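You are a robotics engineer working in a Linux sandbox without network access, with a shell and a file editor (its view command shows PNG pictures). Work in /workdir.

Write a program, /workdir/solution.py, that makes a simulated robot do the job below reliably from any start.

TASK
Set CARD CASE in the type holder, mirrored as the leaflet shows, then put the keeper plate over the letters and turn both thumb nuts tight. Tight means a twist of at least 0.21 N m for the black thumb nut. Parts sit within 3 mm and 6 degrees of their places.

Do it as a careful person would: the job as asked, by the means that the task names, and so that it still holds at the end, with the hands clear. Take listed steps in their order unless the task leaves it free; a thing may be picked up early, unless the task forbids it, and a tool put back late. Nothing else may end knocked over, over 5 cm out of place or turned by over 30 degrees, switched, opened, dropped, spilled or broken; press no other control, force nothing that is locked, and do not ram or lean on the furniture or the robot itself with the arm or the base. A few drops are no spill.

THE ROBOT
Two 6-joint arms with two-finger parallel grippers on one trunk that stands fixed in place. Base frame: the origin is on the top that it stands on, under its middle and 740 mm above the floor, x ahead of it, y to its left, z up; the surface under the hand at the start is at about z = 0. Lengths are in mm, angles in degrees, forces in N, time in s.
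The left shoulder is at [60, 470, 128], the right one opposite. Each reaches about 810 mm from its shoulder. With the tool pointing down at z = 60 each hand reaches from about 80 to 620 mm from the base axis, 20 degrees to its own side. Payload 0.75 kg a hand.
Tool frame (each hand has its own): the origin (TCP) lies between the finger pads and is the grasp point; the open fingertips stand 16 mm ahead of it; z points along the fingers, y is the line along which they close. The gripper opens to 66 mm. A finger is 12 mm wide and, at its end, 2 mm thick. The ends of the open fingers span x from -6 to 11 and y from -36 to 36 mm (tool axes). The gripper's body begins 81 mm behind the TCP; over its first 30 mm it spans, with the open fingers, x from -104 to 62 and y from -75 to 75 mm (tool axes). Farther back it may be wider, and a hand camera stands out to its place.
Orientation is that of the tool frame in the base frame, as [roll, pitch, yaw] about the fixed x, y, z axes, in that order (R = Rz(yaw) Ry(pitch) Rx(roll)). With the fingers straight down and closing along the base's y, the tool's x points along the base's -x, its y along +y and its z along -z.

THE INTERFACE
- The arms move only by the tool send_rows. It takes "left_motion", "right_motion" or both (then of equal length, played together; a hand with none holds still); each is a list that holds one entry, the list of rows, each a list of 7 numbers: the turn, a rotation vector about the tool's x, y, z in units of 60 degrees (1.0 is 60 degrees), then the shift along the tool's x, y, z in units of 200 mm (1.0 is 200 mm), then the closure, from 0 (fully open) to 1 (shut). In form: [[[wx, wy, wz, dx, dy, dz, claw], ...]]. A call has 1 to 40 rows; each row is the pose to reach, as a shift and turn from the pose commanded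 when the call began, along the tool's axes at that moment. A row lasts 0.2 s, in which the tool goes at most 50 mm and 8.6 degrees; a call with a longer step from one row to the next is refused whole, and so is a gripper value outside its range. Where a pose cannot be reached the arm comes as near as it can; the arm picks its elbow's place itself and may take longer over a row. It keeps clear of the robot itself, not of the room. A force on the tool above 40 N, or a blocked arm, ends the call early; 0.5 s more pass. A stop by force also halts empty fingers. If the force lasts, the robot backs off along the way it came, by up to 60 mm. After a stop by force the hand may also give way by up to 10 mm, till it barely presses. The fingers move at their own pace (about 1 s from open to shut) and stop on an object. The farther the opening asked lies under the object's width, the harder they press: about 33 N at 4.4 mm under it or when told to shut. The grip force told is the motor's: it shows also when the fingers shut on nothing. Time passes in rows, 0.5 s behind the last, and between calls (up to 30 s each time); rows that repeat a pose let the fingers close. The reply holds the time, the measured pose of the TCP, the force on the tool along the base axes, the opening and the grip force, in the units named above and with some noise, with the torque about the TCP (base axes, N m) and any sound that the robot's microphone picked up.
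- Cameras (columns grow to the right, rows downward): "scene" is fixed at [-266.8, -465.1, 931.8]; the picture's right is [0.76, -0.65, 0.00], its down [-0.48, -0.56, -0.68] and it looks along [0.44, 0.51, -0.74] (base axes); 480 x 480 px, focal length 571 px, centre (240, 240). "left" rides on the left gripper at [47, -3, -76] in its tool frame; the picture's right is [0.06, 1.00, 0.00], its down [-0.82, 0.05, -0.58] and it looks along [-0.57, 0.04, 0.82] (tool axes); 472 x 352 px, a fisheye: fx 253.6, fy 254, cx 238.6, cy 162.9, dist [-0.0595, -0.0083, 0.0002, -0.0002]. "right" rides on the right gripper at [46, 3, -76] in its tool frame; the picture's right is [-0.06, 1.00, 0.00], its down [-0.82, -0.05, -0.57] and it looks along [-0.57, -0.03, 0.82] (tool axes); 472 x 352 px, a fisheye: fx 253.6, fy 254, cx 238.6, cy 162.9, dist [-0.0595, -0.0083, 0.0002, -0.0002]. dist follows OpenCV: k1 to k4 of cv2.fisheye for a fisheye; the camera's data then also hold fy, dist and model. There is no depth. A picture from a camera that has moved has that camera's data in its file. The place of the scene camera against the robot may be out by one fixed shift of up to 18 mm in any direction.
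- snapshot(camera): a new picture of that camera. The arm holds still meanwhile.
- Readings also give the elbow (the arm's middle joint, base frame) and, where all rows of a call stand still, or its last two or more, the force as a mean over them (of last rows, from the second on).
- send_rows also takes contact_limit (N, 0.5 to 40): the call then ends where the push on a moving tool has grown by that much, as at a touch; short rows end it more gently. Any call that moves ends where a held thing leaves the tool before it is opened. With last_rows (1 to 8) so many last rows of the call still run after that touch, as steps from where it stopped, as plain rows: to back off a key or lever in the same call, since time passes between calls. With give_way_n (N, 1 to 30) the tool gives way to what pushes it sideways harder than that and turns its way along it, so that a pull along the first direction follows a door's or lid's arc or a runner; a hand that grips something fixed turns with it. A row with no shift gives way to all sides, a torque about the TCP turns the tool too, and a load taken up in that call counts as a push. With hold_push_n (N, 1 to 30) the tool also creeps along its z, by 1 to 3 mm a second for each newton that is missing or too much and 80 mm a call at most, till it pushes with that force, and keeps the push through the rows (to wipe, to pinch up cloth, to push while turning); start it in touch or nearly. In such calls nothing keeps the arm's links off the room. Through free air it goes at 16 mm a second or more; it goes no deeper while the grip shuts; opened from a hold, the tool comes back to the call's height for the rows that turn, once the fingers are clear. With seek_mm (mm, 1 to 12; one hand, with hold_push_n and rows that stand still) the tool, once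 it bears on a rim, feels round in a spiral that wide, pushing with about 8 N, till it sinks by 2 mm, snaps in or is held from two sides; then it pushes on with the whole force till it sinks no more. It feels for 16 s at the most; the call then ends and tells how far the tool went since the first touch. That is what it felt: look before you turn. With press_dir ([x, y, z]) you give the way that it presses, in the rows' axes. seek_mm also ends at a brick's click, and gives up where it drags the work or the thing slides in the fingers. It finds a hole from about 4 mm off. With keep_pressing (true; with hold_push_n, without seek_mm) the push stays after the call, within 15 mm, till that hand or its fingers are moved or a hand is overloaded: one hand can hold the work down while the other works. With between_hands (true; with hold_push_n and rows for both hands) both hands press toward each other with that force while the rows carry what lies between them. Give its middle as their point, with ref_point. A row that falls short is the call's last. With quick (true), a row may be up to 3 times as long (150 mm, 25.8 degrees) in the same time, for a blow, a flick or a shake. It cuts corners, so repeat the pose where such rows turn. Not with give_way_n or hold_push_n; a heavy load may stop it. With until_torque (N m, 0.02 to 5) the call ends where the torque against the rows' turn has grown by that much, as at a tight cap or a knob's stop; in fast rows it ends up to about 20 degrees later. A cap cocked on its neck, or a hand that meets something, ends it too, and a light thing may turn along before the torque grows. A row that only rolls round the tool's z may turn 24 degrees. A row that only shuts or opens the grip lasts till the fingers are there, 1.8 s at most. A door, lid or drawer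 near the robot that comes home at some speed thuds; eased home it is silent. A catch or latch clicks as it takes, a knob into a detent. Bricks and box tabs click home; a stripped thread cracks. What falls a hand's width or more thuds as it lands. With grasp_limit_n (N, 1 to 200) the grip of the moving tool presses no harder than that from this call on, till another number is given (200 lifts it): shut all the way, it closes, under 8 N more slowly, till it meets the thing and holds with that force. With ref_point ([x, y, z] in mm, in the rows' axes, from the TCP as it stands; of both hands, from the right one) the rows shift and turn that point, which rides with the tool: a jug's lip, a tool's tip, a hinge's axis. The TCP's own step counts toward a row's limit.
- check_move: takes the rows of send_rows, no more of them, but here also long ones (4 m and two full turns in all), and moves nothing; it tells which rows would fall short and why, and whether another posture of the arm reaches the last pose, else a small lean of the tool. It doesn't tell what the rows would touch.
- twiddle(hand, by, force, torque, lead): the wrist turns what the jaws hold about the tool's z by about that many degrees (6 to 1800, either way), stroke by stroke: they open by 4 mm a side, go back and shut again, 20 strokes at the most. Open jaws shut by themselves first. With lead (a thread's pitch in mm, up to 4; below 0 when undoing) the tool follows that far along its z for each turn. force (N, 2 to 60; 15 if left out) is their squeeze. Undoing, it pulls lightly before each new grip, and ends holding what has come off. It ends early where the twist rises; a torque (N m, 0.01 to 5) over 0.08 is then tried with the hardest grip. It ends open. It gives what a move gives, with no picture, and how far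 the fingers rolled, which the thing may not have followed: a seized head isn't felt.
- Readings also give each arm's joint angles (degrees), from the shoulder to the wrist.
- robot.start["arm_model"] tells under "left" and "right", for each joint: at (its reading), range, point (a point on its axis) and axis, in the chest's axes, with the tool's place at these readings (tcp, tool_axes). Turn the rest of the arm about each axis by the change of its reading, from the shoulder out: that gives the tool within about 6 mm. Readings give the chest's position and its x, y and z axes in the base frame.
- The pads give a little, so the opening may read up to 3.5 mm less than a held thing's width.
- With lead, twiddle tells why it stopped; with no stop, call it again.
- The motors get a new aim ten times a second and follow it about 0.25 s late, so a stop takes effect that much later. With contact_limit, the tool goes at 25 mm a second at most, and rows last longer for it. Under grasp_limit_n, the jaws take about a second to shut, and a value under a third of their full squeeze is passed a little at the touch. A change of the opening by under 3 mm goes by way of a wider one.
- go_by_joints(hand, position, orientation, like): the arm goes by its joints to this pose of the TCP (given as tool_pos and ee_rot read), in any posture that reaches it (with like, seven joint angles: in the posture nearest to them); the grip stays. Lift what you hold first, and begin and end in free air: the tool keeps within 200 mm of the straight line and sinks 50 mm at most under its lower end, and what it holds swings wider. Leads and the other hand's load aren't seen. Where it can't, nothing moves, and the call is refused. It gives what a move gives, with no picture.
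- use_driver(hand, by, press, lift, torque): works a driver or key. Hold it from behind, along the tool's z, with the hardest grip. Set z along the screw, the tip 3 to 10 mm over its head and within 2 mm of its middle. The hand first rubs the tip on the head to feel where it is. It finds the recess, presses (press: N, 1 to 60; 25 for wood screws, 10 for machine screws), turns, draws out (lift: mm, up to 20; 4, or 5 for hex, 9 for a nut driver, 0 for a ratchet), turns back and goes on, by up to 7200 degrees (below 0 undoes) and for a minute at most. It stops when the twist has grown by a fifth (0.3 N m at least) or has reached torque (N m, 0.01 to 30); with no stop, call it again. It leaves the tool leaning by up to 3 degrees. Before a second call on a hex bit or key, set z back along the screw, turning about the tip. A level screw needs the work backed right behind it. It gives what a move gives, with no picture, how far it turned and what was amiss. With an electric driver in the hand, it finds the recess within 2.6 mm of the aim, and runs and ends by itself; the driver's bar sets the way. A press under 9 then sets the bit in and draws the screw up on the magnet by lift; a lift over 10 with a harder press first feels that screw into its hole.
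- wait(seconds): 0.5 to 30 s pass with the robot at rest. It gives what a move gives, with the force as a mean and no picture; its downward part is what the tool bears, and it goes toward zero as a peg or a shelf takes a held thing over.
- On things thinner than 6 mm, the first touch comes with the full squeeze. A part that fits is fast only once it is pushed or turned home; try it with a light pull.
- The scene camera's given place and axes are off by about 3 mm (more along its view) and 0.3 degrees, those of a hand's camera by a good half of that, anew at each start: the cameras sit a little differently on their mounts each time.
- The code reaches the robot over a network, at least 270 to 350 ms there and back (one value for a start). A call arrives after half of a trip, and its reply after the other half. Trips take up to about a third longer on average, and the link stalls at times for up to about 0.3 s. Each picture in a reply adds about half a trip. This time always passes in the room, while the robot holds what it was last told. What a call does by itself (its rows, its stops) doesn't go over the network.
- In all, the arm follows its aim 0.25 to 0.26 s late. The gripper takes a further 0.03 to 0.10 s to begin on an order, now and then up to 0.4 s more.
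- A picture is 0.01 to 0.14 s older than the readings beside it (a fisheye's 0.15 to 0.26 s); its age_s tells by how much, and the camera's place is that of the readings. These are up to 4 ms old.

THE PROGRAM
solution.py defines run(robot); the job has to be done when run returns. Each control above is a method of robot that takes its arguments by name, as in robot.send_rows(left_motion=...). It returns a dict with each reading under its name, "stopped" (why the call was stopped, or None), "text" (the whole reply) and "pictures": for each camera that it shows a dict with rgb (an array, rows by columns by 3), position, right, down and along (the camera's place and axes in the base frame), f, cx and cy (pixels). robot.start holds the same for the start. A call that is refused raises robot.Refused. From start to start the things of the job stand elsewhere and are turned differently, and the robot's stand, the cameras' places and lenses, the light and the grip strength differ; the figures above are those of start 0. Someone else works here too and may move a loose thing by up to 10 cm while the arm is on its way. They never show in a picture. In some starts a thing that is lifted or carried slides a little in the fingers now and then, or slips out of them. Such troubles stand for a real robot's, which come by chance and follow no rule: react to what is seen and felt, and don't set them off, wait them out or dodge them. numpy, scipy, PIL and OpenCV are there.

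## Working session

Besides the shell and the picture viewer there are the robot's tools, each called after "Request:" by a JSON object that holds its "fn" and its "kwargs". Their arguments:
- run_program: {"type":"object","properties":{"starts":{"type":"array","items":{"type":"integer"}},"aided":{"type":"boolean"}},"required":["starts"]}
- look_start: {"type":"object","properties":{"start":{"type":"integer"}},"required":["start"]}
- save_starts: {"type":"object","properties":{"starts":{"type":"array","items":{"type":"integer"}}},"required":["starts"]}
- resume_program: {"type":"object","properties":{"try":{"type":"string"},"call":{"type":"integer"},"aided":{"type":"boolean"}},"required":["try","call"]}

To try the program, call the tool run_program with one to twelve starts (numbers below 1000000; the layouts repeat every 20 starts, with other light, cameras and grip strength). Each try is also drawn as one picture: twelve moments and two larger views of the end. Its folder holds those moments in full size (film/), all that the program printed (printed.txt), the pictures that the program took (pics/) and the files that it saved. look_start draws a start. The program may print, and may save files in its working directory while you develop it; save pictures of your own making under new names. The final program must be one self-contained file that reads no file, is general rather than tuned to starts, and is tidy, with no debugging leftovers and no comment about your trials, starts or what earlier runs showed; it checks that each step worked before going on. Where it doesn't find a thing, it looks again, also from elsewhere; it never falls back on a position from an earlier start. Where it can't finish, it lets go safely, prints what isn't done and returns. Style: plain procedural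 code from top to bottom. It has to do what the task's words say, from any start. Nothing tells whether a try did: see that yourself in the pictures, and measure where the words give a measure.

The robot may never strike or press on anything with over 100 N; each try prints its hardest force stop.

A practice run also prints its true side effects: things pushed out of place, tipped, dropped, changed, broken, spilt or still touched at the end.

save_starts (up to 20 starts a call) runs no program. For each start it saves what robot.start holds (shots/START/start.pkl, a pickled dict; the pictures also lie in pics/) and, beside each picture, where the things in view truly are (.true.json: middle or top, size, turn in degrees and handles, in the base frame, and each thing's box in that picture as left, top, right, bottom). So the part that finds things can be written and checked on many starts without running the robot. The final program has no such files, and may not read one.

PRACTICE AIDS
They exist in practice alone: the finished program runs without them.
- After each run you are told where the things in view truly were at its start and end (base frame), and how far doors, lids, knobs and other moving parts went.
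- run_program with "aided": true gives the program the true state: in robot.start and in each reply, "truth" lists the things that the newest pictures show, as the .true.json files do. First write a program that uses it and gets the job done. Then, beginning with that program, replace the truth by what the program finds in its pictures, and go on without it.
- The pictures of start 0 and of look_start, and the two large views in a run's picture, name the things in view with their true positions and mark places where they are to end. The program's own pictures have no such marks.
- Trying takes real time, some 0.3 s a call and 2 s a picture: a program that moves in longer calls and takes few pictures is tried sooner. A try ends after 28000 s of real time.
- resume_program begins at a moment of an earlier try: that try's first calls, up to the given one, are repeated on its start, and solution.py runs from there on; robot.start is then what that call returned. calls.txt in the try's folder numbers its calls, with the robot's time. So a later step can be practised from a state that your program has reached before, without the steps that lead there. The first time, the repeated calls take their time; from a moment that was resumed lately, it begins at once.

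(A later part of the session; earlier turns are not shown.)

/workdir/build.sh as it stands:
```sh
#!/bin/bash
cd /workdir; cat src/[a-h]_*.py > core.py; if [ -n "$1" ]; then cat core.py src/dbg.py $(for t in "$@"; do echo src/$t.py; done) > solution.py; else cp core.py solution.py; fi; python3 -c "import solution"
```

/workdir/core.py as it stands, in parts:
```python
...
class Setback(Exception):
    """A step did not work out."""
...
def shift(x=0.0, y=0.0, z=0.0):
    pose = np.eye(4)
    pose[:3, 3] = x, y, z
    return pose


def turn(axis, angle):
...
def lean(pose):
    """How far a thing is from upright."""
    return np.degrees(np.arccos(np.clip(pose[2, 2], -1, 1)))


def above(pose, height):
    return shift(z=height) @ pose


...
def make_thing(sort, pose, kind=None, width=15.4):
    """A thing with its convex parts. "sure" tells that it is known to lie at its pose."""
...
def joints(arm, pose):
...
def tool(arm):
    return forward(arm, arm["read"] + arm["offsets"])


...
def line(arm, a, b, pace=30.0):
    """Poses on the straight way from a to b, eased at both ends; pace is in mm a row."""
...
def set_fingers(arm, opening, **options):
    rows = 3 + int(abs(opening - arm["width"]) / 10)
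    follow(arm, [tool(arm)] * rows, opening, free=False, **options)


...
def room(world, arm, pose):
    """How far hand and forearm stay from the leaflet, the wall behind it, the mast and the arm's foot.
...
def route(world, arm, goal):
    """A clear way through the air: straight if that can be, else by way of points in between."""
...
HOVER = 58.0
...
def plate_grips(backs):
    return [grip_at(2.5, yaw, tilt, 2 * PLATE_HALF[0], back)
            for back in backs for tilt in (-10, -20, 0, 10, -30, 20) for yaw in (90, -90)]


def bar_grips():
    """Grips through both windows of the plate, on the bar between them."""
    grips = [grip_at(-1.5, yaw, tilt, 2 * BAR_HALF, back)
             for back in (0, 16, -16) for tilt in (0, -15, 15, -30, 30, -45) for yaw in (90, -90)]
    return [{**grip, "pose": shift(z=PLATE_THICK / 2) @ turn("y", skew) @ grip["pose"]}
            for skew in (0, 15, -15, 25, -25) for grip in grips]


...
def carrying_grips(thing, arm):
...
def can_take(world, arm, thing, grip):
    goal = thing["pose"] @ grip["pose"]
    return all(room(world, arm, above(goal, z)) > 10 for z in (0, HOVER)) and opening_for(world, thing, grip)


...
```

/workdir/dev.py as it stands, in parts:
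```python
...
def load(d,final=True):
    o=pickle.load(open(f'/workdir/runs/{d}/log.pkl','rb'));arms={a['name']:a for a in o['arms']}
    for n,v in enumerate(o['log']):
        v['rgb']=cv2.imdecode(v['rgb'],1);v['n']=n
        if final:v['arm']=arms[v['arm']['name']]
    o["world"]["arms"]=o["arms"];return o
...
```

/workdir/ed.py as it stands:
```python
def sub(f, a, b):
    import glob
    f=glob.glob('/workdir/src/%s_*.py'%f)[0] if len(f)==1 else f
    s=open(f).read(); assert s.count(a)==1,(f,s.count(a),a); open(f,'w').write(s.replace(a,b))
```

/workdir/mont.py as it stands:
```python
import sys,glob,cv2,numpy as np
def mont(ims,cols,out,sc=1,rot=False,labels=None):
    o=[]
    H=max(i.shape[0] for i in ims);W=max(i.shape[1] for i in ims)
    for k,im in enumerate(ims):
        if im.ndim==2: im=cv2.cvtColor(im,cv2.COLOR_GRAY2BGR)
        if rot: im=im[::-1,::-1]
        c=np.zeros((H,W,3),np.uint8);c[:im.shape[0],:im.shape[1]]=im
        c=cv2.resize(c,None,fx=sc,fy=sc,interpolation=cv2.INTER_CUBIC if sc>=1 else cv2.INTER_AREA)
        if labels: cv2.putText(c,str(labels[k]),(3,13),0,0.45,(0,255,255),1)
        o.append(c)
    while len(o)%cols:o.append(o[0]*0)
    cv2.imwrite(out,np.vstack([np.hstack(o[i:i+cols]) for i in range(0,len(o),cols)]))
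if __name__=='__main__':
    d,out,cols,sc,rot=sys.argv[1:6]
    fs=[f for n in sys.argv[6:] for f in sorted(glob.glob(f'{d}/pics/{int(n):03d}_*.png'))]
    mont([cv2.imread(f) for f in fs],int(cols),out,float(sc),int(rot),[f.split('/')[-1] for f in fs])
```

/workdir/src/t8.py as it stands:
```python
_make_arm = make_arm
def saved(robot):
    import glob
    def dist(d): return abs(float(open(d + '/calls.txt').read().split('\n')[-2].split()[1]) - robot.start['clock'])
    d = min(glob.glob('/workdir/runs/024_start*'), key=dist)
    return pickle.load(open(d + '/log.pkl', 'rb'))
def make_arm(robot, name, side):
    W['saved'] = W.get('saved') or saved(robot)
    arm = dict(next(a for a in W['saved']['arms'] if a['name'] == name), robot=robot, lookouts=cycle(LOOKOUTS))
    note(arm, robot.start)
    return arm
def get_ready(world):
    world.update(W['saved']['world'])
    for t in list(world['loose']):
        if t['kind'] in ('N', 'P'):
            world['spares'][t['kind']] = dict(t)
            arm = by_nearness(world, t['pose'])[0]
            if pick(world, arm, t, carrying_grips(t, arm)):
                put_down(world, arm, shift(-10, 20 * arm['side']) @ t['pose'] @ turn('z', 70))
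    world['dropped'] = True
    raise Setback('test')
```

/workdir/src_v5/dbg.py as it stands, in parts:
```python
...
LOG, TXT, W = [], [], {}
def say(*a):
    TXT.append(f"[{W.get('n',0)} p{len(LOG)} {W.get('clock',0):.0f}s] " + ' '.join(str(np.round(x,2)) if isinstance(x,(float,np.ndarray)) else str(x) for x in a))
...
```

```bash
cd /workdir && for d in runs/025_start300 runs/026_start315; do echo "== $d"; grep -E "fallen plate|TRUE blue|pick|SETBACK|STOP|\('|read [NP]" $d/say.txt | grep -v check_move | sed -E 's/^\[([0-9]+) p([0-9]+) [0-9]+s\]/\1/; s/ +/ /g; s/examined True TRUE blue keeper plate/T/' | cut -c1-170 | head -22; done; grep check_move runs/026_start315/say.txt | sed -n '1,40p' | cut -c1-230 | awk 'NR%5==0'
```

```text
== runs/025_start300
3 read P [(0.96, 'P'), (0.74, 'A')] [ 215.2 -126.82 -81.7 ]
8 pick right P width 13.9 15.0 tilt 0.0 [-3.6 0. 32.3]
22 read N [(0.94, 'N'), (0.8, 'A')] [308.93 334.04 85.79]
26 read N [(0.91, 'N'), (0.81, 'A')] [308.7 333.71 84.12]
31 pick left N width 14.1 15.0 tilt 0.0 [ 3.6 -0. 32.3]
32 SETBACK there is no way to the free place 
44 read N [(0.95, 'N'), (0.78, 'A')] [290.99 359.95 -29.66]
86 fallen plate [293.1 88.54 27.1 ] lean 83.53 93.6 0.75
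86 T [291.0, 89.0, 28.0] 94.0 90
94 [('P', 206, -147, 0, 0), ('N', 291, 360, 0, 0), ('plate', 289, 88, 27, 84), ('nut', 261, -47, 0, 0), ('nut', 328, 251, 0, 0)]
133 T [323.0, 91.0, 4.0] 94.0 180
141 [('P', 206, -147, 0, 0), ('N', 291, 360, 0, 0), ('plate', 324, 90, 0, 0), ('nut', 261, -47, 0, 0), ('nut', 328, 251, 0, 0)]
158 pick left plate width 55.2 56.0 tilt 10.0 [-0. -0.71 19.18]
186 pick left nut width 26.2 27.6 tilt 0.0 [-0. -0. 21.3]
242 send_rows STOP stopped in row 16 (left hand): the torque grew by the amount asked; the commanded pose is now the measured one []
283 pick left nut width 26.2 27.6 tilt 0.0 [-0. -0. 21.3]
347 send_rows STOP stopped in row 16 (left hand): the torque grew by the amount asked; the commanded pose is now the measured one []
== runs/026_start315
3 read P [(0.96, 'P'), (0.73, 'A')] [ 116.75 -224.16 -83.11]
8 pick right P width 14.0 15.0 tilt 0.0 [-3.6 0. 32.3]
22 read N [(0.94, 'N'), (0.78, 'A')] [209.18 236.21 -94.09]
26 read N [(0.94, 'N'), (0.78, 'A')] [209.36 236.12 -94.92]
33 pick left N width 14.0 15.0 tilt 0.0 [ 3.6 -0. 32.3]
42 SETBACK test 
85 fallen plate [85.2 5.41 19.45] lean 36.0 91.83 0.9
85 T [86.0, 4.0, 20.0] -88.0 37
94 [('P', 106, -244, 0, 0), ('N', 198, 256, 0, 0), ('plate', 88, 6, 16, 36), ('nut', 263, -150, 0, 0), ('nut', 161, 154, 0, 0)]
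95 SETBACK the plate is out of reach 
137 fallen plate [84.96 5.68 19.59] lean 37.51 91.77 0.91
137 T [86.0, 4.0, 20.0] -88.0 37
146 [('P', 106, -244, 0, 0), ('N', 198, 256, 0, 0), ('plate', 87, 6, 16, 38), ('nut', 263, -151, 0, 0), ('nut', 161, 154, 0, 0)]
147 SETBACK the plate is out of reach 
189 fallen plate [85.17 5.25 18.29] lean 36.76 91.24 0.91
189 T [86.0, 4.0, 20.0] -88.0 37
198 [('P', 106, -244, 0, 0), ('N', 198, 256, 0, 0), ('plate', 88, 5, 15, 37), ('nut', 263, -151, 0, 0), ('nut', 161, 154, 0, 0)]
199 SETBACK the plate is out of reach 
241 fallen plate [85.03 5.32 18.98] lean 36.75 91.57 0.92
241 T [86.0, 4.0, 20.0] -88.0 37
250 [('P', 106, -244, 0, 0), ('N', 198, 256, 0, 0), ('plate', 87, 5, 16, 37), ('nut', 263, -151, 0, 0), ('nut', 161, 154, 0, 0)]
251 SETBACK the plate is out of reach 
```

```bash
cd /workdir && python3 - <<'E'
from ed import sub
sub('e','''        return False
    thing.update(make_thing("letter", fit_letter''','''        return False
    if kind == "N" and pose[1, 0] > 0:  # It reads the same either way up, so keep to one way.
        pose = pose @ turn("z", 180)
    thing.update(make_thing("letter", fit_letter''')
E
./build.sh && python3 - <<'E'
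from dev import *
o=load('026_start315'); w=o['world']; p=[t for t in w['loose'] if t['sort']=='plate'][0]
for arm in w['arms']:
    G=[g for g in carrying_grips(p,arm) if can_take(w,arm,p,g)]
    for g in G:
        goal=p['pose']@g['pose']; h=above(goal,HOVER); r=route(w,arm,h)
        print(arm['name'],goal[:3,3],goal[:3,2],joints(arm,h),round(room(w,arm,goal)),round(room(w,arm,h)),r and len(r),[round(room(w,arm,q)) for q in line(arm,tool(arm),h)][-12:])
E
```

```text
left [73.71  1.19 27.93] [ 0.78  0.03 -0.62] [-106.76   35.85   79.14   47.99   88.26  -30.95] 11 11 None [100, 63, 30, 1, -24, -37, -35, -23, -10, 1, 9, 11]
left [73.43  8.38 27.93] [ 0.78  0.03 -0.62] [-107.04   34.62   81.38   47.91   87.77  148.14] 10 10 None [64, 41, 14, -10, -27, -33, -27, -21, -9, 2, 9, 10]
left [73.09 17.17 27.93] [ 0.78  0.03 -0.62] [-107.38   33.15   84.03   47.8    87.21  -32.95] 10 10 None [106, 70, 38, 9, -13, -25, -25, -18, -9, -4, 3, 10]
left [72.82 24.37 27.93] [ 0.78  0.03 -0.62] [-107.67   31.98   86.13   47.71   86.77  146.19] 12 12 None [82, 60, 31, 6, -12, -21, -20, -12, -14, -12, 4, 12]
left [ 73.86 -10.47  28.16] [ 0.77 -0.23 -0.6 ] [-107.79   29.43   91.56   56.97   72.9   -37.79] 13 13 None [70, 41, 18, -6, -5, -17, -18, -15, -13, -4, 5, 13]
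right [73.71  1.19 27.93] [ 0.78  0.03 -0.62] [ 107.09   34.19   82.16  -49.67   84.61 -150.44] 11 11 None [61, 36, 10, -12, -26, -29, -23, -18, -8, 4, 11, 11]
right [73.43  8.38 27.93] [ 0.78  0.03 -0.62] [106.87  35.44  79.89 -49.68  85.13  28.65] 10 10 None [78, 45, 15, -10, -28, -34, -28, -17, -6, 3, 11, 10]
right [73.09 17.17 27.93] [ 0.78  0.03 -0.62] [ 106.62   37.01   77.02  -49.7    85.79 -152.49] 10 10 None [46, 19, -7, -28, -39, -37, -26, -15, -4, 5, 10, 10]
right [74.04 -7.61 27.93] [ 0.78  0.03 -0.62] [107.36  32.7   84.85 -49.65  84.02  30.63] 14 14 None [100, 65, 34, 7, -15, -23, -21, -18, -8, -2, 7, 14]
right [ 74.32 -14.8   27.93] [ 0.78  0.03 -0.62] [ 107.59   31.51   86.98  -49.64   83.57 -148.51] 11 11 None [69, 45, 20, -1, -14, -18, -15, -10, -19, -7, 7, 11]
right [72.69 20.02 28.16] [ 0.75  0.29 -0.6 ] [107.54  28.97  92.36 -58.76  69.35  35.87] 13 13 None [65, 38, 15, -4, -7, -12, -17, -15, -11, -1, 8, 13]
```

```bash
cd /workdir && python3 - <<'E'
from ed import sub
sub('f','''def bar_grips():
    """Grips through both windows of the plate, on the bar between them."""''','''def bar_grips(plate):
    """Grips on the bar between the plate's windows, the hand leaning as the plate does or less."""''')
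sub('f','(0, -15, 15, -30, 30, -45) for yaw','(0, -15, 15, -30, 30) for yaw')
sub('f','''for skew in (0, 15, -15, 25, -25) for grip''','''for skew in np.copysign((0, 15, 25), plate["pose"][2, 0]) for grip''')
sub('f','''        across = plate_grips((0, 30, -30, 50, -50))
        return across + bar_grips() if lean(thing["pose"]) < 15 else bar_grips() + across
''','''        across, on_bar = plate_grips((0, 30, -30, 50, -50)), bar_grips(thing)
        return across + on_bar if lean(thing["pose"]) < 15 else on_bar + across
''')
E
sed -i "s/    world.update(W\['saved'\]\['world'\])/    world.update(W['saved']['world'], dropped=True)/" src/t8.py; ./build.sh full t8
```

```text
(no output)
```

Request:
{"fn": "resume_program", "kwargs": {"try": "024_start314", "call": 972, "aided": true}}

```text
start 314: the program ran to its end; ended at 2844 s after 419 calls; force stops 0; side effects: none; picture: runs/027_start314/film.png
truly, at the start (base frame, mm): brass letter c block middle [169.0, 384.0, 13.0], turned 144.0 degrees; brass letter a block middle [38.0, 156.0, 13.0], turned 134.0 degrees; brass letter r block middle [282.0, 414.0, 13.0], turned -35.0 degrees; brass letter d block middle [345.0, 18.0, 13.0], turned 122.0 degrees; brass letter c block middle [322.0, -149.0, 13.0], turned -106.0 degrees; brass letter a block middle [149.0, 173.0, 13.0], turned 171.0 degrees; brass letter s block middle [154.0, -37.0, 13.0], turned -94.0 degrees; brass letter e block middle [81.0, 202.0, 13.0], turned -165.0 degrees; blue keeper plate middle [222.0, -257.0, 18.0], turned 12.0 degrees; black thumb nut middle [213.0, 431.0, 8.0], turned 38.0 degrees; black thumb nut middle [420.0, -193.0, 8.0], turned 179.0 degrees; brass letter p block middle [215.0, -125.0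, 13.0], turned -85.0 degrees; leaflet middle [540.0, 78.0, 133.0], turned -93.0 degrees; plate rest middle [222.0, -257.0, 7.0], turned -79.0 degrees; brass letter n block middle [310.0, 335.0, 13.0], turned -94.0 degrees
truly, at the end (base frame, mm): brass letter c block middle [245.0, 75.0, 19.0], turned -90.0 degrees; brass letter a block middle [215.0, 94.0, 19.0], turned -90.0 degrees; brass letter r block middle [245.0, 108.0, 19.0], turned -90.0 degrees; brass letter d block middle [245.0, 124.0, 19.0], turned -90.0 degrees; brass letter c block middle [215.0, 77.0, 19.0], turned -90.0 degrees; brass letter a block middle [245.0, 91.0, 19.0], turned -90.0 degrees; brass letter s block middle [215.0, 109.0, 19.0], turned -90.0 degrees; brass letter e block middle [215.0, 124.0, 19.0], turned -90.0 degrees; blue keeper plate middle [230.0, 99.0, 22.0], turned 90.0 degrees; black thumb nut middle [230.0, 160.0, 34.0], turned 61.0 degrees; black thumb nut middle [230.0, 40.0, 34.0], turned 69.0 degrees; brass letter n block middle [309.0, 334.0, 13.0], turned -96.0 degrees; plate rest middle [222.0, -257.0, 7.0], turned -79.0 degrees
```

```bash
cd /workdir && cp -r src src_v6 && cat > src/t9.py <<'E'
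_travel = travel
DROPS = {'set_letter': 0, 'start_nut': 0}
def travel(world, arm, goal, then=(), opening=None):
    who = traceback.extract_stack()[-2].name
    if arm['load'] and who in DROPS:
        DROPS[who] += 1
        dice = np.random.default_rng(int(W['clock'] * 10))
        if (who, DROPS[who]) in (('set_letter', 2), ('set_letter', 7), ('start_nut', 1), ('start_nut', 3)):
            for _ in range(30):
                spot = shift(*dice.uniform(-1, 1, 2) * (30, 50), dice.uniform(0, 10)) @ goal
                if _travel(world, arm, spot):
                    say('DROP', who, (spot @ arm['load']['held'])[:3, 3] - world['holder'][:3, 3], 'holder', world['holder'][:2, 3])
                    set_fingers(arm, arm['width'] + 10); set_fingers(arm, 0.0)
                    raise Setback(f'test drop {who} {DROPS[who]}')
    return _travel(world, arm, goal, then, opening)
E
./build.sh full t9
```

```text
(no output)
```

Request:
{"fn": "run_program", "kwargs": {"starts": [404,405,406,407,408,409,410,412], "aided": true}}

```text
start 404: the program ran to its end; ended at 970 s after 503 calls; force stops 0; side effects: none; picture: runs/028_start404/film.png
truly, at the start (base frame, mm): brass letter c block middle [141.0, 164.0, 13.0], turned -102.0 degrees; brass letter a block middle [207.0, 190.0, 13.0], turned 99.0 degrees; brass letter r block middle [385.0, 176.0, 13.0], turned 151.0 degrees; brass letter d block middle [175.0, -183.0, 13.0], turned -177.0 degrees; brass letter c block middle [413.0, -112.0, 13.0], turned -87.0 degrees; brass letter a block middle [378.0, -35.0, 13.0], turned 172.0 degrees; brass letter s block middle [430.0, 300.0, 13.0], turned 160.0 degrees; brass letter e block middle [347.0, 156.0, 13.0], turned -24.0 degrees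; blue keeper plate middle [483.0, -308.0, 18.0], turned 29.0 degrees; black thumb nut middle [264.0, -49.0, 8.0], turned -88.0 degrees; black thumb nut middle [446.0, 6.0, 8.0], turned 104.0 degrees; brass letter p block middle [315.0, -225.0, 13.0], turned -85.0 degrees; brass letter n block middle [410.0, 235.0, 13.0], turned -94.0 degrees; leaflet middle [609.0, 21.0, 133.0], turned -86.0 degrees; plate rest middle [483.0, -308.0, 7.0], turned -62.0 degrees
truly, at the end (base frame, mm): brass letter c block middle [141.0, 164.0, 13.0], turned -102.0 degrees; brass letter a block middle [207.0, 190.0, 13.0], turned 99.0 degrees; brass letter r block middle [454.0, -17.0, 9.0], turned -89.0 degrees; brass letter d block middle [345.0, 24.0, 19.0], turned -90.0 degrees; brass letter c block middle [413.0, -112.0, 13.0], turned -87.0 degrees; brass letter a block middle [378.0, -35.0, 13.0], turned 172.0 degrees; brass letter s block middle [430.0, 300.0, 13.0], turned 160.0 degrees; brass letter e block middle [347.0, 156.0, 13.0], turned -24.0 degrees; blue keeper plate middle [483.0, -308.0, 18.0], turned 29.0 degrees; black thumb nut middle [264.0, -49.0, 8.0], turned -88.0 degrees; black thumb nut middle [446.0, 6.0, 8.0], turned 104.0 degrees; brass letter p block middle [315.0, -225.0, 13.0], turned -85.0 degrees; plate rest middle [483.0, -308.0, 7.0], turned -62.0 degrees; brass letter n block middle [410.0, 235.0, 13.0], turned -94.0 degrees
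Not done: letter R, letter A, letter C, letter E, letter S, letter A, letter C, plate, nut, nut. Reason: the letter is out of reach.

start 405: the program ran to its end; ended at 2756 s after 1384 calls; force stops 0; side effects: none; picture: runs/028_start405/film.png
truly, at the start (base frame, mm): brass letter c block middle [347.0, 329.0, 13.0], turned 17.0 degrees; brass letter a block middle [297.0, -144.0, 13.0], turned -104.0 degrees; brass letter r block middle [265.0, 191.0, 13.0], turned 54.0 degrees; brass letter d block middle [248.0, -96.0, 13.0], turned 41.0 degrees; brass letter c block middle [375.0, -217.0, 13.0], turned -94.0 degrees; brass letter a block middle [250.0, -351.0, 13.0], turned 45.0 degrees; brass letter s block middle [396.0, 273.0, 13.0], turned 121.0 degrees; brass letter e block middle [373.0, 134.0, 13.0], turned 41.0 degrees; blue keeper plate middle [360.0, -341.0, 18.0], turned -32.0 degrees; black thumb nut middle [209.0, 122.0, 8.0], turned 138.0 degrees; black thumb nut middle [153.0, -54.0, 8.0], turned -13.0 degrees; brass letter p block middle [315.0, -225.0, 13.0], turned -85.0 degrees; brass letter n block middle [410.0, 235.0, 13.0], turned -94.0 degrees; plate rest middle [360.0, -341.0, 7.0], turned -123.0 degrees; leaflet middle [642.0, 74.0, 133.0], turned -83.0 degrees
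truly, at the end (base frame, mm): brass letter c block middle [315.0, -22.0, 19.0], turned -90.0 degrees; brass letter a block middle [315.0, -5.0, 19.0], turned -90.0 degrees; brass letter r block middle [345.0, 9.0, 19.0], turned -90.0 degrees; brass letter d block middle [345.0, 25.0, 19.0], turned -90.0 degrees; brass letter c block middle [345.0, -25.0, 19.0], turned -90.0 degrees; brass letter a block middle [345.0, -7.0, 19.0], turned -90.0 degrees; brass letter s block middle [315.0, 10.0, 19.0], turned -90.0 degrees; brass letter e block middle [315.0, 24.0, 19.0], turned -90.0 degrees; blue keeper plate middle [331.0, 1.0, 22.0], turned 90.0 degrees; black thumb nut middle [330.0, 60.0, 34.0], turned -50.0 degrees; black thumb nut middle [330.0, -60.0, 34.0], turned 96.0 degrees; plate rest middle [360.0, -341.0, 7.0], turned -123.0 degrees; brass letter p block middle [315.0, -225.0, 13.0], turned -85.0 degrees; brass letter n block middle [410.0, 235.0, 13.0], turned -94.0 degrees

start 406: the program ran to its end; ended at 742 s after 372 calls; force stops 0; side effects: none; picture: runs/028_start406/film.png
truly, at the start (base frame, mm): brass letter c block middle [249.0, 294.0, 13.0], turned -120.0 degrees; brass letter a block middle [311.0, 153.0, 13.0], turned -27.0 degrees; brass letter r block middle [305.0, 105.0, 13.0], turned 146.0 degrees; brass letter d block middle [314.0, 59.0, 13.0], turned 157.0 degrees; brass letter c block middle [351.0, -39.0, 13.0], turned -152.0 degrees; brass letter a block middle [250.0, -100.0, 13.0], turned -149.0 degrees; brass letter s block middle [401.0, 78.0, 13.0], turned -46.0 degrees; brass letter e block middle [274.0, 55.0, 13.0], turned -158.0 degrees; blue keeper plate middle [152.0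, -257.0, 18.0], turned 10.0 degrees; black thumb nut middle [43.0, 245.0, 8.0], turned -139.0 degrees; black thumb nut middle [153.0, 305.0, 8.0], turned -67.0 degrees; brass letter n block middle [310.0, 335.0, 13.0], turned -94.0 degrees; brass letter p block middle [215.0, -125.0, 13.0], turned -85.0 degrees; leaflet middle [544.0, 122.0, 133.0], turned -95.0 degrees; plate rest middle [152.0, -257.0, 7.0], turned -81.0 degrees
truly, at the end (base frame, mm): brass letter c block middle [245.0, 75.0, 19.0], turned -90.0 degrees; brass letter a block middle [249.0, 121.0, 23.0], turned -85.0 degrees; brass letter r block middle [305.0, 105.0, 13.0], turned 146.0 degrees; brass letter d block middle [314.0, 59.0, 13.0], turned 157.0 degrees; brass letter c block middle [351.0, -39.0, 13.0], turned -152.0 degrees; brass letter a block middle [250.0, -100.0, 13.0], turned -149.0 degrees; brass letter s block middle [401.0, 78.0, 13.0], turned -46.0 degrees; brass letter e block middle [274.0, 55.0, 13.0], turned -158.0 degrees; blue keeper plate middle [152.0, -257.0, 18.0], turned 10.0 degrees; black thumb nut middle [43.0, 245.0, 8.0], turned -139.0 degrees; black thumb nut middle [153.0, 305.0, 8.0], turned -67.0 degrees; brass letter n block middle [310.0, 335.0, 13.0], turned -94.0 degrees; plate rest middle [152.0, -257.0, 7.0], turned -81.0 degrees
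Not done: letter A, letter R, letter D, letter C, letter A, letter S, letter E, plate, nut, nut. Reason: the letter is out of reach.

start 407: the program ran to its end; ended at 831 s after 413 calls; force stops 0; side effects: none; picture: runs/028_start407/film.png
truly, at the start (base frame, mm): brass letter c block middle [183.0, 190.0, 13.0], turned 101.0 degrees; brass letter a block middle [279.0, 231.0, 13.0], turned 153.0 degrees; brass letter r block middle [162.0, 259.0, 13.0], turned 59.0 degrees; brass letter d block middle [117.0, 51.0, 13.0], turned 170.0 degrees; brass letter c block middle [275.0, -131.0, 13.0], turned -154.0 degrees; brass letter a block middle [170.0, -174.0, 13.0], turned 76.0 degrees; brass letter s block middle [75.0, 93.0, 13.0], turned 28.0 degrees; brass letter e block middle [233.0, 296.0, 13.0], turned -171.0 degrees; blue keeper plate middle [135.0, -296.0, 18.0], turned 33.0 degrees; black thumb nut middle [181.0, -101.0, 8.0], turned 112.0 degrees; black thumb nut middle [339.0, 83.0, 8.0], turned 145.0 degrees; brass letter n block middle [310.0, 285.0, 13.0], turned -94.0 degrees; brass letter p block middle [215.0, -175.0, 13.0], turned -85.0 degrees; leaflet middle [504.0, 62.0, 133.0], turned -95.0 degrees; plate rest middle [135.0, -296.0, 7.0], turned -58.0 degrees
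truly, at the end (base frame, mm): brass letter c block middle [245.0, 26.0, 19.0], turned -90.0 degrees; brass letter a block middle [212.0, 50.0, 23.0], turned -90.0 degrees; brass letter r block middle [162.0, 259.0, 13.0], turned 59.0 degrees; brass letter d block middle [117.0, 51.0, 13.0], turned 170.0 degrees; brass letter c block middle [275.0, -131.0, 13.0], turned -154.0 degrees; brass letter a block middle [170.0, -174.0, 13.0], turned 76.0 degrees; brass letter s block middle [75.0, 93.0, 13.0], turned 28.0 degrees; brass letter e block middle [233.0, 296.0, 13.0], turned -171.0 degrees; blue keeper plate middle [135.0, -296.0, 18.0], turned 33.0 degrees; black thumb nut middle [181.0, -101.0, 8.0], turned 112.0 degrees; black thumb nut middle [339.0, 83.0, 8.0], turned 145.0 degrees; brass letter n block middle [310.0, 285.0, 13.0], turned -94.0 degrees; plate rest middle [135.0, -296.0, 7.0], turned -58.0 degrees
Not done: letter A, letter R, letter D, letter C, letter A, letter S, letter E, plate, nut, nut. Reason: the letter is out of reach.

start 408: the program ran to its end; ended at 2253 s after 1146 calls; force stops 0; side effects: none; picture: runs/028_start408/film.png
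truly, at the start (base frame, mm): brass letter c block middle [294.0, 237.0, 13.0], turned 70.0 degrees; brass letter a block middle [282.0, 341.0, 13.0], turned 38.0 degrees; brass letter r block middle [173.0, 62.0, 13.0], turned 40.0 degrees; brass letter d block middle [277.0, 189.0, 13.0], turned 70.0 degrees; brass letter c block middle [152.0, 14.0, 13.0], turned 65.0 degrees; brass letter a block middle [93.0, 71.0, 13.0], turned -91.0 degrees; brass letter s block middle [413.0, 203.0, 13.0], turned -29.0 degrees; brass letter e block middle [429.0, 139.0, 13.0], turned -114.0 degrees; blue keeper plate middle [241.0, -289.0, 18.0], turned 32.0 degrees; black thumb nut middle [378.0, -154.0, 8.0], turned -65.0 degrees; black thumb nut middle [358.0, -33.0, 8.0], turned -107.0 degrees; brass letter p block middle [265.0, -175.0, 13.0], turned -85.0 degrees; brass letter n block middle [360.0, 285.0, 13.0], turned -94.0 degrees; leaflet middle [582.0, 124.0, 133.0], turned -84.0 degrees; plate rest middle [241.0, -289.0, 7.0], turned -59.0 degrees
truly, at the end (base frame, mm): brass letter c block middle [295.0, 25.0, 19.0], turned -90.0 degrees; brass letter a block middle [295.0, 41.0, 19.0], turned -90.0 degrees; brass letter r block middle [295.0, 57.0, 19.0], turned -90.0 degrees; brass letter d block middle [295.0, 73.0, 19.0], turned -90.0 degrees; brass letter c block middle [265.0, 27.0, 19.0], turned -90.0 degrees; brass letter a block middle [265.0, 44.0, 19.0], turned -90.0 degrees; brass letter s block middle [265.0, 59.0, 19.0], turned -90.0 degrees; brass letter e block middle [265.0, 73.0, 19.0], turned -90.0 degrees; blue keeper plate middle [281.0, 51.0, 22.0], turned 90.0 degrees; black thumb nut middle [280.0, -10.0, 34.0], turned -130.0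 degrees; black thumb nut middle [280.0, 110.0, 34.0], turned 180.0 degrees; plate rest middle [241.0, -289.0, 7.0], turned -59.0 degrees; brass letter n block middle [360.0, 285.0, 13.0], turned -94.0 degrees

start 409: the program ran to its end; ended at 2338 s after 1158 calls; force stops 0; side effects: none; picture: runs/028_start409/film.png
truly, at the start (base frame, mm): brass letter c block middle [265.0, 231.0, 13.0], turned 93.0 degrees; brass letter a block middle [113.0, 33.0, 13.0], turned -41.0 degrees; brass letter r block middle [189.0, 286.0, 13.0], turned -83.0 degrees; brass letter d block middle [403.0, -346.0, 13.0], turned 25.0 degrees; brass letter c block middle [322.0, -46.0, 13.0], turned 91.0 degrees; brass letter a block middle [340.0, 144.0, 13.0], turned 0.0 degrees; brass letter s block middle [197.0, 188.0, 13.0], turned -61.0 degrees; brass letter e block middle [154.0, 38.0, 13.0], turned -85.0 degrees; blue keeper plate middle [265.0, -250.0, 18.0], turned 8.0 degrees; black thumb nut middle [255.0, 344.0, 8.0], turned 171.0 degrees; black thumb nut middle [121.0, -97.0, 8.0], turned -95.0 degrees; leaflet middle [533.0, 116.0, 133.0], turned -85.0 degrees; brass letter p block middle [215.0, -175.0, 13.0], turned -85.0 degrees; brass letter n block middle [310.0, 285.0, 13.0], turned -94.0 degrees; plate rest middle [265.0, -250.0, 7.0], turned -83.0 degrees
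truly, at the end (base frame, mm): brass letter c block middle [245.0, 25.0, 19.0], turned -90.0 degrees; brass letter a block middle [215.0, 44.0, 19.0], turned -90.0 degrees; brass letter r block middle [245.0, 57.0, 19.0], turned -90.0 degrees; brass letter d block middle [245.0, 73.0, 19.0], turned -90.0 degrees; brass letter c block middle [215.0, 27.0, 19.0], turned -90.0 degrees; brass letter a block middle [245.0, 41.0, 19.0], turned -90.0 degrees; brass letter s block middle [215.0, 59.0, 19.0], turned -90.0 degrees; brass letter e block middle [215.0, 73.0, 19.0], turned -91.0 degrees; blue keeper plate middle [230.0, 51.0, 22.0], turned -90.0 degrees; black thumb nut middle [230.0, 110.0, 34.0], turned 144.0 degrees; black thumb nut middle [230.0, -10.0, 34.0], turned 168.0 degrees; brass letter n block middle [310.0, 285.0, 13.0], turned -94.0 degrees; plate rest middle [265.0, -250.0, 7.0], turned -83.0 degrees

start 410: the program ran to its end; ended at 1524 s after 756 calls; force stops 0; side effects: none; picture: runs/028_start410/film.png
truly, at the start (base frame, mm): brass letter c block middle [125.0, 258.0, 13.0], turned 30.0 degrees; brass letter a block middle [270.0, 11.0, 13.0], turned 155.0 degrees; brass letter r block middle [247.0, 249.0, 13.0], turned -1.0 degrees; brass letter d block middle [430.0, 70.0, 13.0], turned 118.0 degrees; brass letter c block middle [134.0, -67.0, 13.0], turned 70.0 degrees; brass letter a block middle [458.0, -46.0, 13.0], turned -160.0 degrees; brass letter s block middle [249.0, -65.0, 13.0], turned 35.0 degrees; brass letter e block middle [126.0, 303.0, 13.0], turned -34.0 degrees; blue keeper plate middle [332.0, -226.0, 18.0], turned -11.0 degrees; black thumb nut middle [428.0, 228.0, 8.0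], turned -31.0 degrees; black thumb nut middle [481.0, 122.0, 8.0], turned -15.0 degrees; brass letter p block middle [315.0, -125.0, 13.0], turned -85.0 degrees; plate rest middle [332.0, -226.0, 7.0], turned -102.0 degrees; brass letter n block middle [410.0, 335.0, 13.0], turned -94.0 degrees; leaflet middle [642.0, 118.0, 133.0], turned -84.0 degrees
truly, at the end (base frame, mm): brass letter c block middle [345.0, 75.0, 19.0], turned -90.0 degrees; brass letter a block middle [345.0, 91.0, 19.0], turned -90.0 degrees; brass letter r block middle [345.0, 108.0, 19.0], turned -90.0 degrees; brass letter d block middle [345.0, 124.0, 19.0], turned -90.0 degrees; brass letter c block middle [315.0, 77.0, 19.0], turned -90.0 degrees; brass letter a block middle [319.0, 103.0, 23.0], turned -92.0 degrees; brass letter s block middle [249.0, -65.0, 13.0], turned 35.0 degrees; brass letter e block middle [126.0, 303.0, 13.0], turned -34.0 degrees; blue keeper plate middle [332.0, -226.0, 18.0], turned -11.0 degrees; black thumb nut middle [428.0, 228.0, 8.0], turned -31.0 degrees; black thumb nut middle [483.0, 123.0, 8.0], turned -12.0 degrees; brass letter n block middle [410.0, 335.0, 13.0], turned -94.0 degrees; plate rest middle [332.0, -226.0, 7.0], turned -102.0 degrees
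Not done: letter A, letter S, letter E, plate, nut, nut. Reason: the letter is out of reach.

start 412: the program ran to its end; ended at 2015 s after 1044 calls; force stops 0; side effects: none; picture: runs/028_start412/film.png
truly, at the start (base frame, mm): brass letter c block middle [131.0, -32.0, 13.0], turned 32.0 degrees; brass letter a block middle [389.0, 55.0, 13.0], turned -65.0 degrees; brass letter r block middle [203.0, 79.0, 13.0], turned -171.0 degrees; brass letter d block middle [340.0, 29.0, 13.0], turned 56.0 degrees; brass letter c block middle [289.0, -213.0, 13.0], turned -13.0 degrees; brass letter a block middle [349.0, -191.0, 13.0], turned -173.0 degrees; brass letter s block middle [241.0, 173.0, 13.0], turned 55.0 degrees; brass letter e block middle [102.0, 230.0, 13.0], turned -156.0 degrees; blue keeper plate middle [248.0, -418.0, 18.0], turned -5.0 degrees; black thumb nut middle [181.0, -129.0, 8.0], turned 26.0 degrees; black thumb nut middle [70.0, 38.0, 8.0], turned -99.0 degrees; brass letter n block middle [360.0, 185.0, 13.0], turned -94.0 degrees; brass letter p block middle [265.0, -275.0, 13.0], turned -85.0 degrees; plate rest middle [248.0, -418.0, 7.0], turned -96.0 degrees; leaflet middle [573.0, -145.0, 133.0], turned -86.0 degrees
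truly, at the end (base frame, mm): brass letter c block middle [265.0, -73.0, 19.0], turned -90.0 degrees; brass letter a block middle [265.0, -55.0, 19.0], turned -90.0 degrees; brass letter r block middle [295.0, -41.0, 19.0], turned -90.0 degrees; brass letter d block middle [295.0, -25.0, 19.0], turned -90.0 degrees; brass letter c block middle [295.0, -74.0, 19.0], turned -90.0 degrees; brass letter a block middle [295.0, -57.0, 19.0], turned -90.0 degrees; brass letter s block middle [265.0, -39.0, 19.0], turned -90.0 degrees; brass letter e block middle [265.0, -26.0, 19.0], turned -90.0 degrees; blue keeper plate middle [280.0, -50.0, 22.0], turned 90.0 degrees; black thumb nut middle [280.0, -110.0, 34.0], turned -92.0 degrees; black thumb nut middle [280.0, 10.0, 34.0], turned 75.0 degrees; plate rest middle [249.0, -418.0, 7.0], turned -96.0 degrees; brass letter p block middle [265.0, -275.0, 13.0], turned -85.0 degrees
```

```bash
cd /workdir && for d in runs/028*; do echo "== $d"; sed -n '/DROP /,$p' $d/say.txt | grep -E -A1 "DROP|shape|SETBACK the|SETBACK a|SETBACK no|raise" | grep -E "DROP|shape|TRUE|SETBACK the|SETBACK a|SETBACK no|raise" | sed -E 's/^\[([0-9]+) p([0-9]+) [0-9]+s\]/\1/; s/ +/ /g; s/examined (True|False) TRUE (brass letter|black thumb)/T/; s/\.[0-9]+( |\]|,)/\1/g; s/(lean [0-9]+).*/\1/' | cut -c1-70 | awk '/out of reach/{n++} n<1{printf "%s | ",$0} n==1&&/out of reach/{printf "%s",$0}'; echo; done
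```

```text
== runs/028_start404
223 DROP set_letter [ 11 -17 61] holder [328 -0] | 277 shape letter [452 -17 9] lean 99 | 277 T r block [454, -17, 9] -89 99 | 281 SETBACK the letter is out of reach 
== runs/028_start405
180 DROP set_letter [ 35 -11 67] holder [325 -0] | 232 shape letter [374 -11 12] lean 54 | 232 T r block [380, -11, 9] -85 99 | 271 shape letter [234 -0 9] lean 97 | 271 T r block [239, 2, 9] -31 99 | 283 raise right [ 119 -228 4 ] 27.6 | 498 DROP set_letter [-31 -0 67] holder [325 -0] | 552 shape letter [258 -11 9] lean 95 | 552 T s block [264, -10, 9] -50 99 | 570 raise right [ 167 -240 1] 11.35 | 678 SETBACK the right arm was stopped on its way  | 730 shape letter [269 -54 9] lean 90 | 730 T c block [274, -53, 8] 175 90 | 769 shape letter [ 171 -239 9 ] lean 92 | 769 T c block [175, -237, 8] 132 90 | 782 raise right [ 170 -238 1] 8.42 | 925 DROP start_nut [ 7 37 70] holder [325 -0] | 975 shape nut [451 45 6] lean 164 | 987 raise left [234 279 15] 96.0 | 1010 shape nut [226 281 11] lean 92 | 1021 SETBACK the left arm was stopped on its way  | 1069 shape nut [229 284 12] lean 93 | 1080 raise left [230 284 0] 6.0 | 1212 DROP start_nut [ 10 -62 67] holder [325 -0] | 1252 shape nut [338 -67 34] lean 23 | 1252 T nut [343, -66, 36] -40 23 | 1263 raise right [ 215. -270. 0.] 0.0 | 
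== runs/028_start406
137 DROP set_letter [12 -0 68] holder [229 99] | 183 shape letter [248 120 23 ] lean 49 | 183 T a block [249, 121, 23] -85 52 | 186 SETBACK the letter is out of reach 
== runs/028_start407
163 DROP set_letter [-0 1 67] holder [222 47] | 209 shape letter [204 47 22] lean 53 | 209 T a block [212, 50, 23] -90 56 | 212 SETBACK the letter is out of reach 
== runs/028_start408
144 DROP set_letter [-4 9 61] holder [282 48] | 204 shape letter [206 59 9] lean 99 | 204 T a block [204, 61, 9] -90 99 | 216 raise left [106 226 2 ] 15.2 | 332 DROP set_letter [-24 33 70 ] holder [282 48] | 385 shape letter [253 82 31. ] lean 3 | 385 T a block [251, 84, 32] -85 0 | 396 raise left [170. 240. 0.] 0.0 | 649 DROP start_nut [10 30 68 ] holder [282 48] | 700 shape nut [223 138 6] lean 159 | 710 raise left [169 232 15] 96.0 | 733 shape nut [171 236 12 ] lean 93 | 747 raise left [169 238 1] 14.0 | 891 DROP start_nut [-28 -83 70] holder [282 48] | 938 shape nut [236 -78 1. ] lean 8 | 947 raise right [ 173 -233 15] 96.0 | 970 shape nut [ 173 -238 12] lean 83 | 1003 shape nut [ 170 -240 11] lean 94 | 1011 raise right [ 170 -239 0] 6.0 | 
== runs/028_start409
145 DROP set_letter [ 3 -22 61] holder [226 50] | 191 shape letter [211 22 27] lean 84 | 191 T a block [215, 21, 27] -79 90 | 206 raise left [124 224 0 ] 0.77 | 271 SETBACK the letter is not where it was  | 425 DROP set_letter [ 0 33 61] holder [226 50] | 477 shape letter [147 74 10] lean 85 | 477 T a block [151, 73, 9] -147 90 | 494 raise left [111 226 1] 9.96 | 743 DROP start_nut [-12 72 66] holder [226 50] | 783 shape nut [211 127 37] lean 140 | 783 T nut [216, 124, 34] 134 0 | 792 raise left [170. 240. 0.] 0.0 | 919 DROP start_nut [-25 -56 70] holder [226 50] | 966 shape nut [130 -12 8] lean 173 | 975 raise right [ 112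 -217 15] 96.0 | 998 shape nut [ 110 -223 12] lean 88 | 1031 shape nut [ 109 -219 11] lean 93 | 1039 raise right [ 110 -224 0] 6.0 | 
== runs/028_start410
134 DROP set_letter [11 5 63 ] holder [337 92] | 186 shape letter [465 96 10] lean 97 | 186 T a block [457, 107, 9] -90 99 | 236 shape letter [260 315 10] lean 99 | 236 T a block [250, 321, 9] -25 99 | 244 raise left [263 313 2] 15.37 | 262 SETBACK the left arm was stopped on its way  | 318 shape letter [280 271 9] lean 100 | 318 T a block [269, 278, 9] -2 99 | 328 raise left [255 312 3] 24.0 | 507 DROP set_letter [-19 11 66] holder [337 92] | 552 shape letter [326 95. 23] lean 53 | 552 T a block [319, 103, 23] -92 51 | 558 SETBACK the letter is out of reach 
== runs/028_start412
183 DROP set_letter [ 23 -31 70] holder [284 -52] | 231 shape letter [310 -82 31] lean 4 | 231 T r block [306, -80, 32] -92 0 | 246 raise right [ 200. -255. 0.] 0.0 | 417 DROP set_letter [-29 -40 61] holder [284 -52] | 472 shape letter [ 190 -104 9] lean 98 | 472 T s block [186, -102, 9] -60 99 | 485 raise right [ 127 -229 3] 22.93 | 669 DROP start_nut [ 6 86 69] holder [284 -52] | 719 shape nut [368 74 6] lean 165 | 727 raise left [230 277 15] 96.0 | 750 shape nut [233 284. 12. ] lean 89 | 758 raise left [230 284 0] 6.0 | 892 DROP start_nut [-17 -25 74] holder [284 -52] | 932 shape nut [264 -96 33 ] lean 14 | 932 T nut [260, -94, 34] 37 0 | 940 raise right [ 170. -240. 0.] 0.0 | 
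```

```bash
cd /workdir && ls && wc -l src/* && cat build.sh final.py ed.py
```

```text
an1.py
an10.py
an11.py
an12.py
an2.py
an3.py
an4.py
an5.py
an6.py
an7.py
an8.py
an9.py
ba0.py
build.sh
cmp.png
core.py
dev.py
ed.py
final.py
fing.py
gl.pkl
gl0.py
hh.py
hold.pkl
kin0.py
lib0.py
lib1.py
mont.py
nth.py
nutcases.pkl
nutdata.py
nutviews.pkl
nv.py
nv2.py
nv3.py
nv4.py
nv5.py
pics
q1.py
q2.py
q3.py
q4.py
q5.py
q6.py
q7.py
q8.py
runs
sh10.py
shots
sl.sh
solution.py
solution_v5.py
src
src_v1
src_v2
src_v3
src_v4
src_v5
src_v6
st_.py
start0
v
vis0.py
vis1.py
   231 src/a_head.py
   217 src/b_move.py
   174 src/c_see.py
   143 src/d_cal.py
    41 src/dbg.py
   320 src/e_things.py
   266 src/f_handle.py
     7 src/full.py
   322 src/g_job.py
   130 src/h_run.py
     3 src/res.py
    12 src/t1.py
    19 src/t2.py
    65 src/t3.py
    12 src/t4.py
    18 src/t5.py
    24 src/t6.py
    19 src/t7.py
    21 src/t8.py
    15 src/t9.py
  2059 total
#!/bin/bash
cd /workdir; cat src/[a-h]_*.py > core.py; if [ -n "$1" ]; then cat core.py src/dbg.py $(for t in "$@"; do echo src/$t.py; done) > solution.py; else cp core.py solution.py; fi; python3 -c "import solution"
import glob
out=[l for f in sorted(glob.glob('/workdir/src/[a-h]_*.py')) for l in open(f) if not l.strip().startswith('say(') and not l.rstrip().endswith('# dbg')]
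open('/workdir/solution.py','w').write(''.join(out).rstrip()+'\n')
def sub(f, a, b):
    import glob
    f=glob.glob('/workdir/src/%s_*.py'%f)[0] if len(f)==1 else f
    s=open(f).read(); assert s.count(a)==1,(f,s.count(a),a); open(f,'w').write(s.replace(a,b))
```

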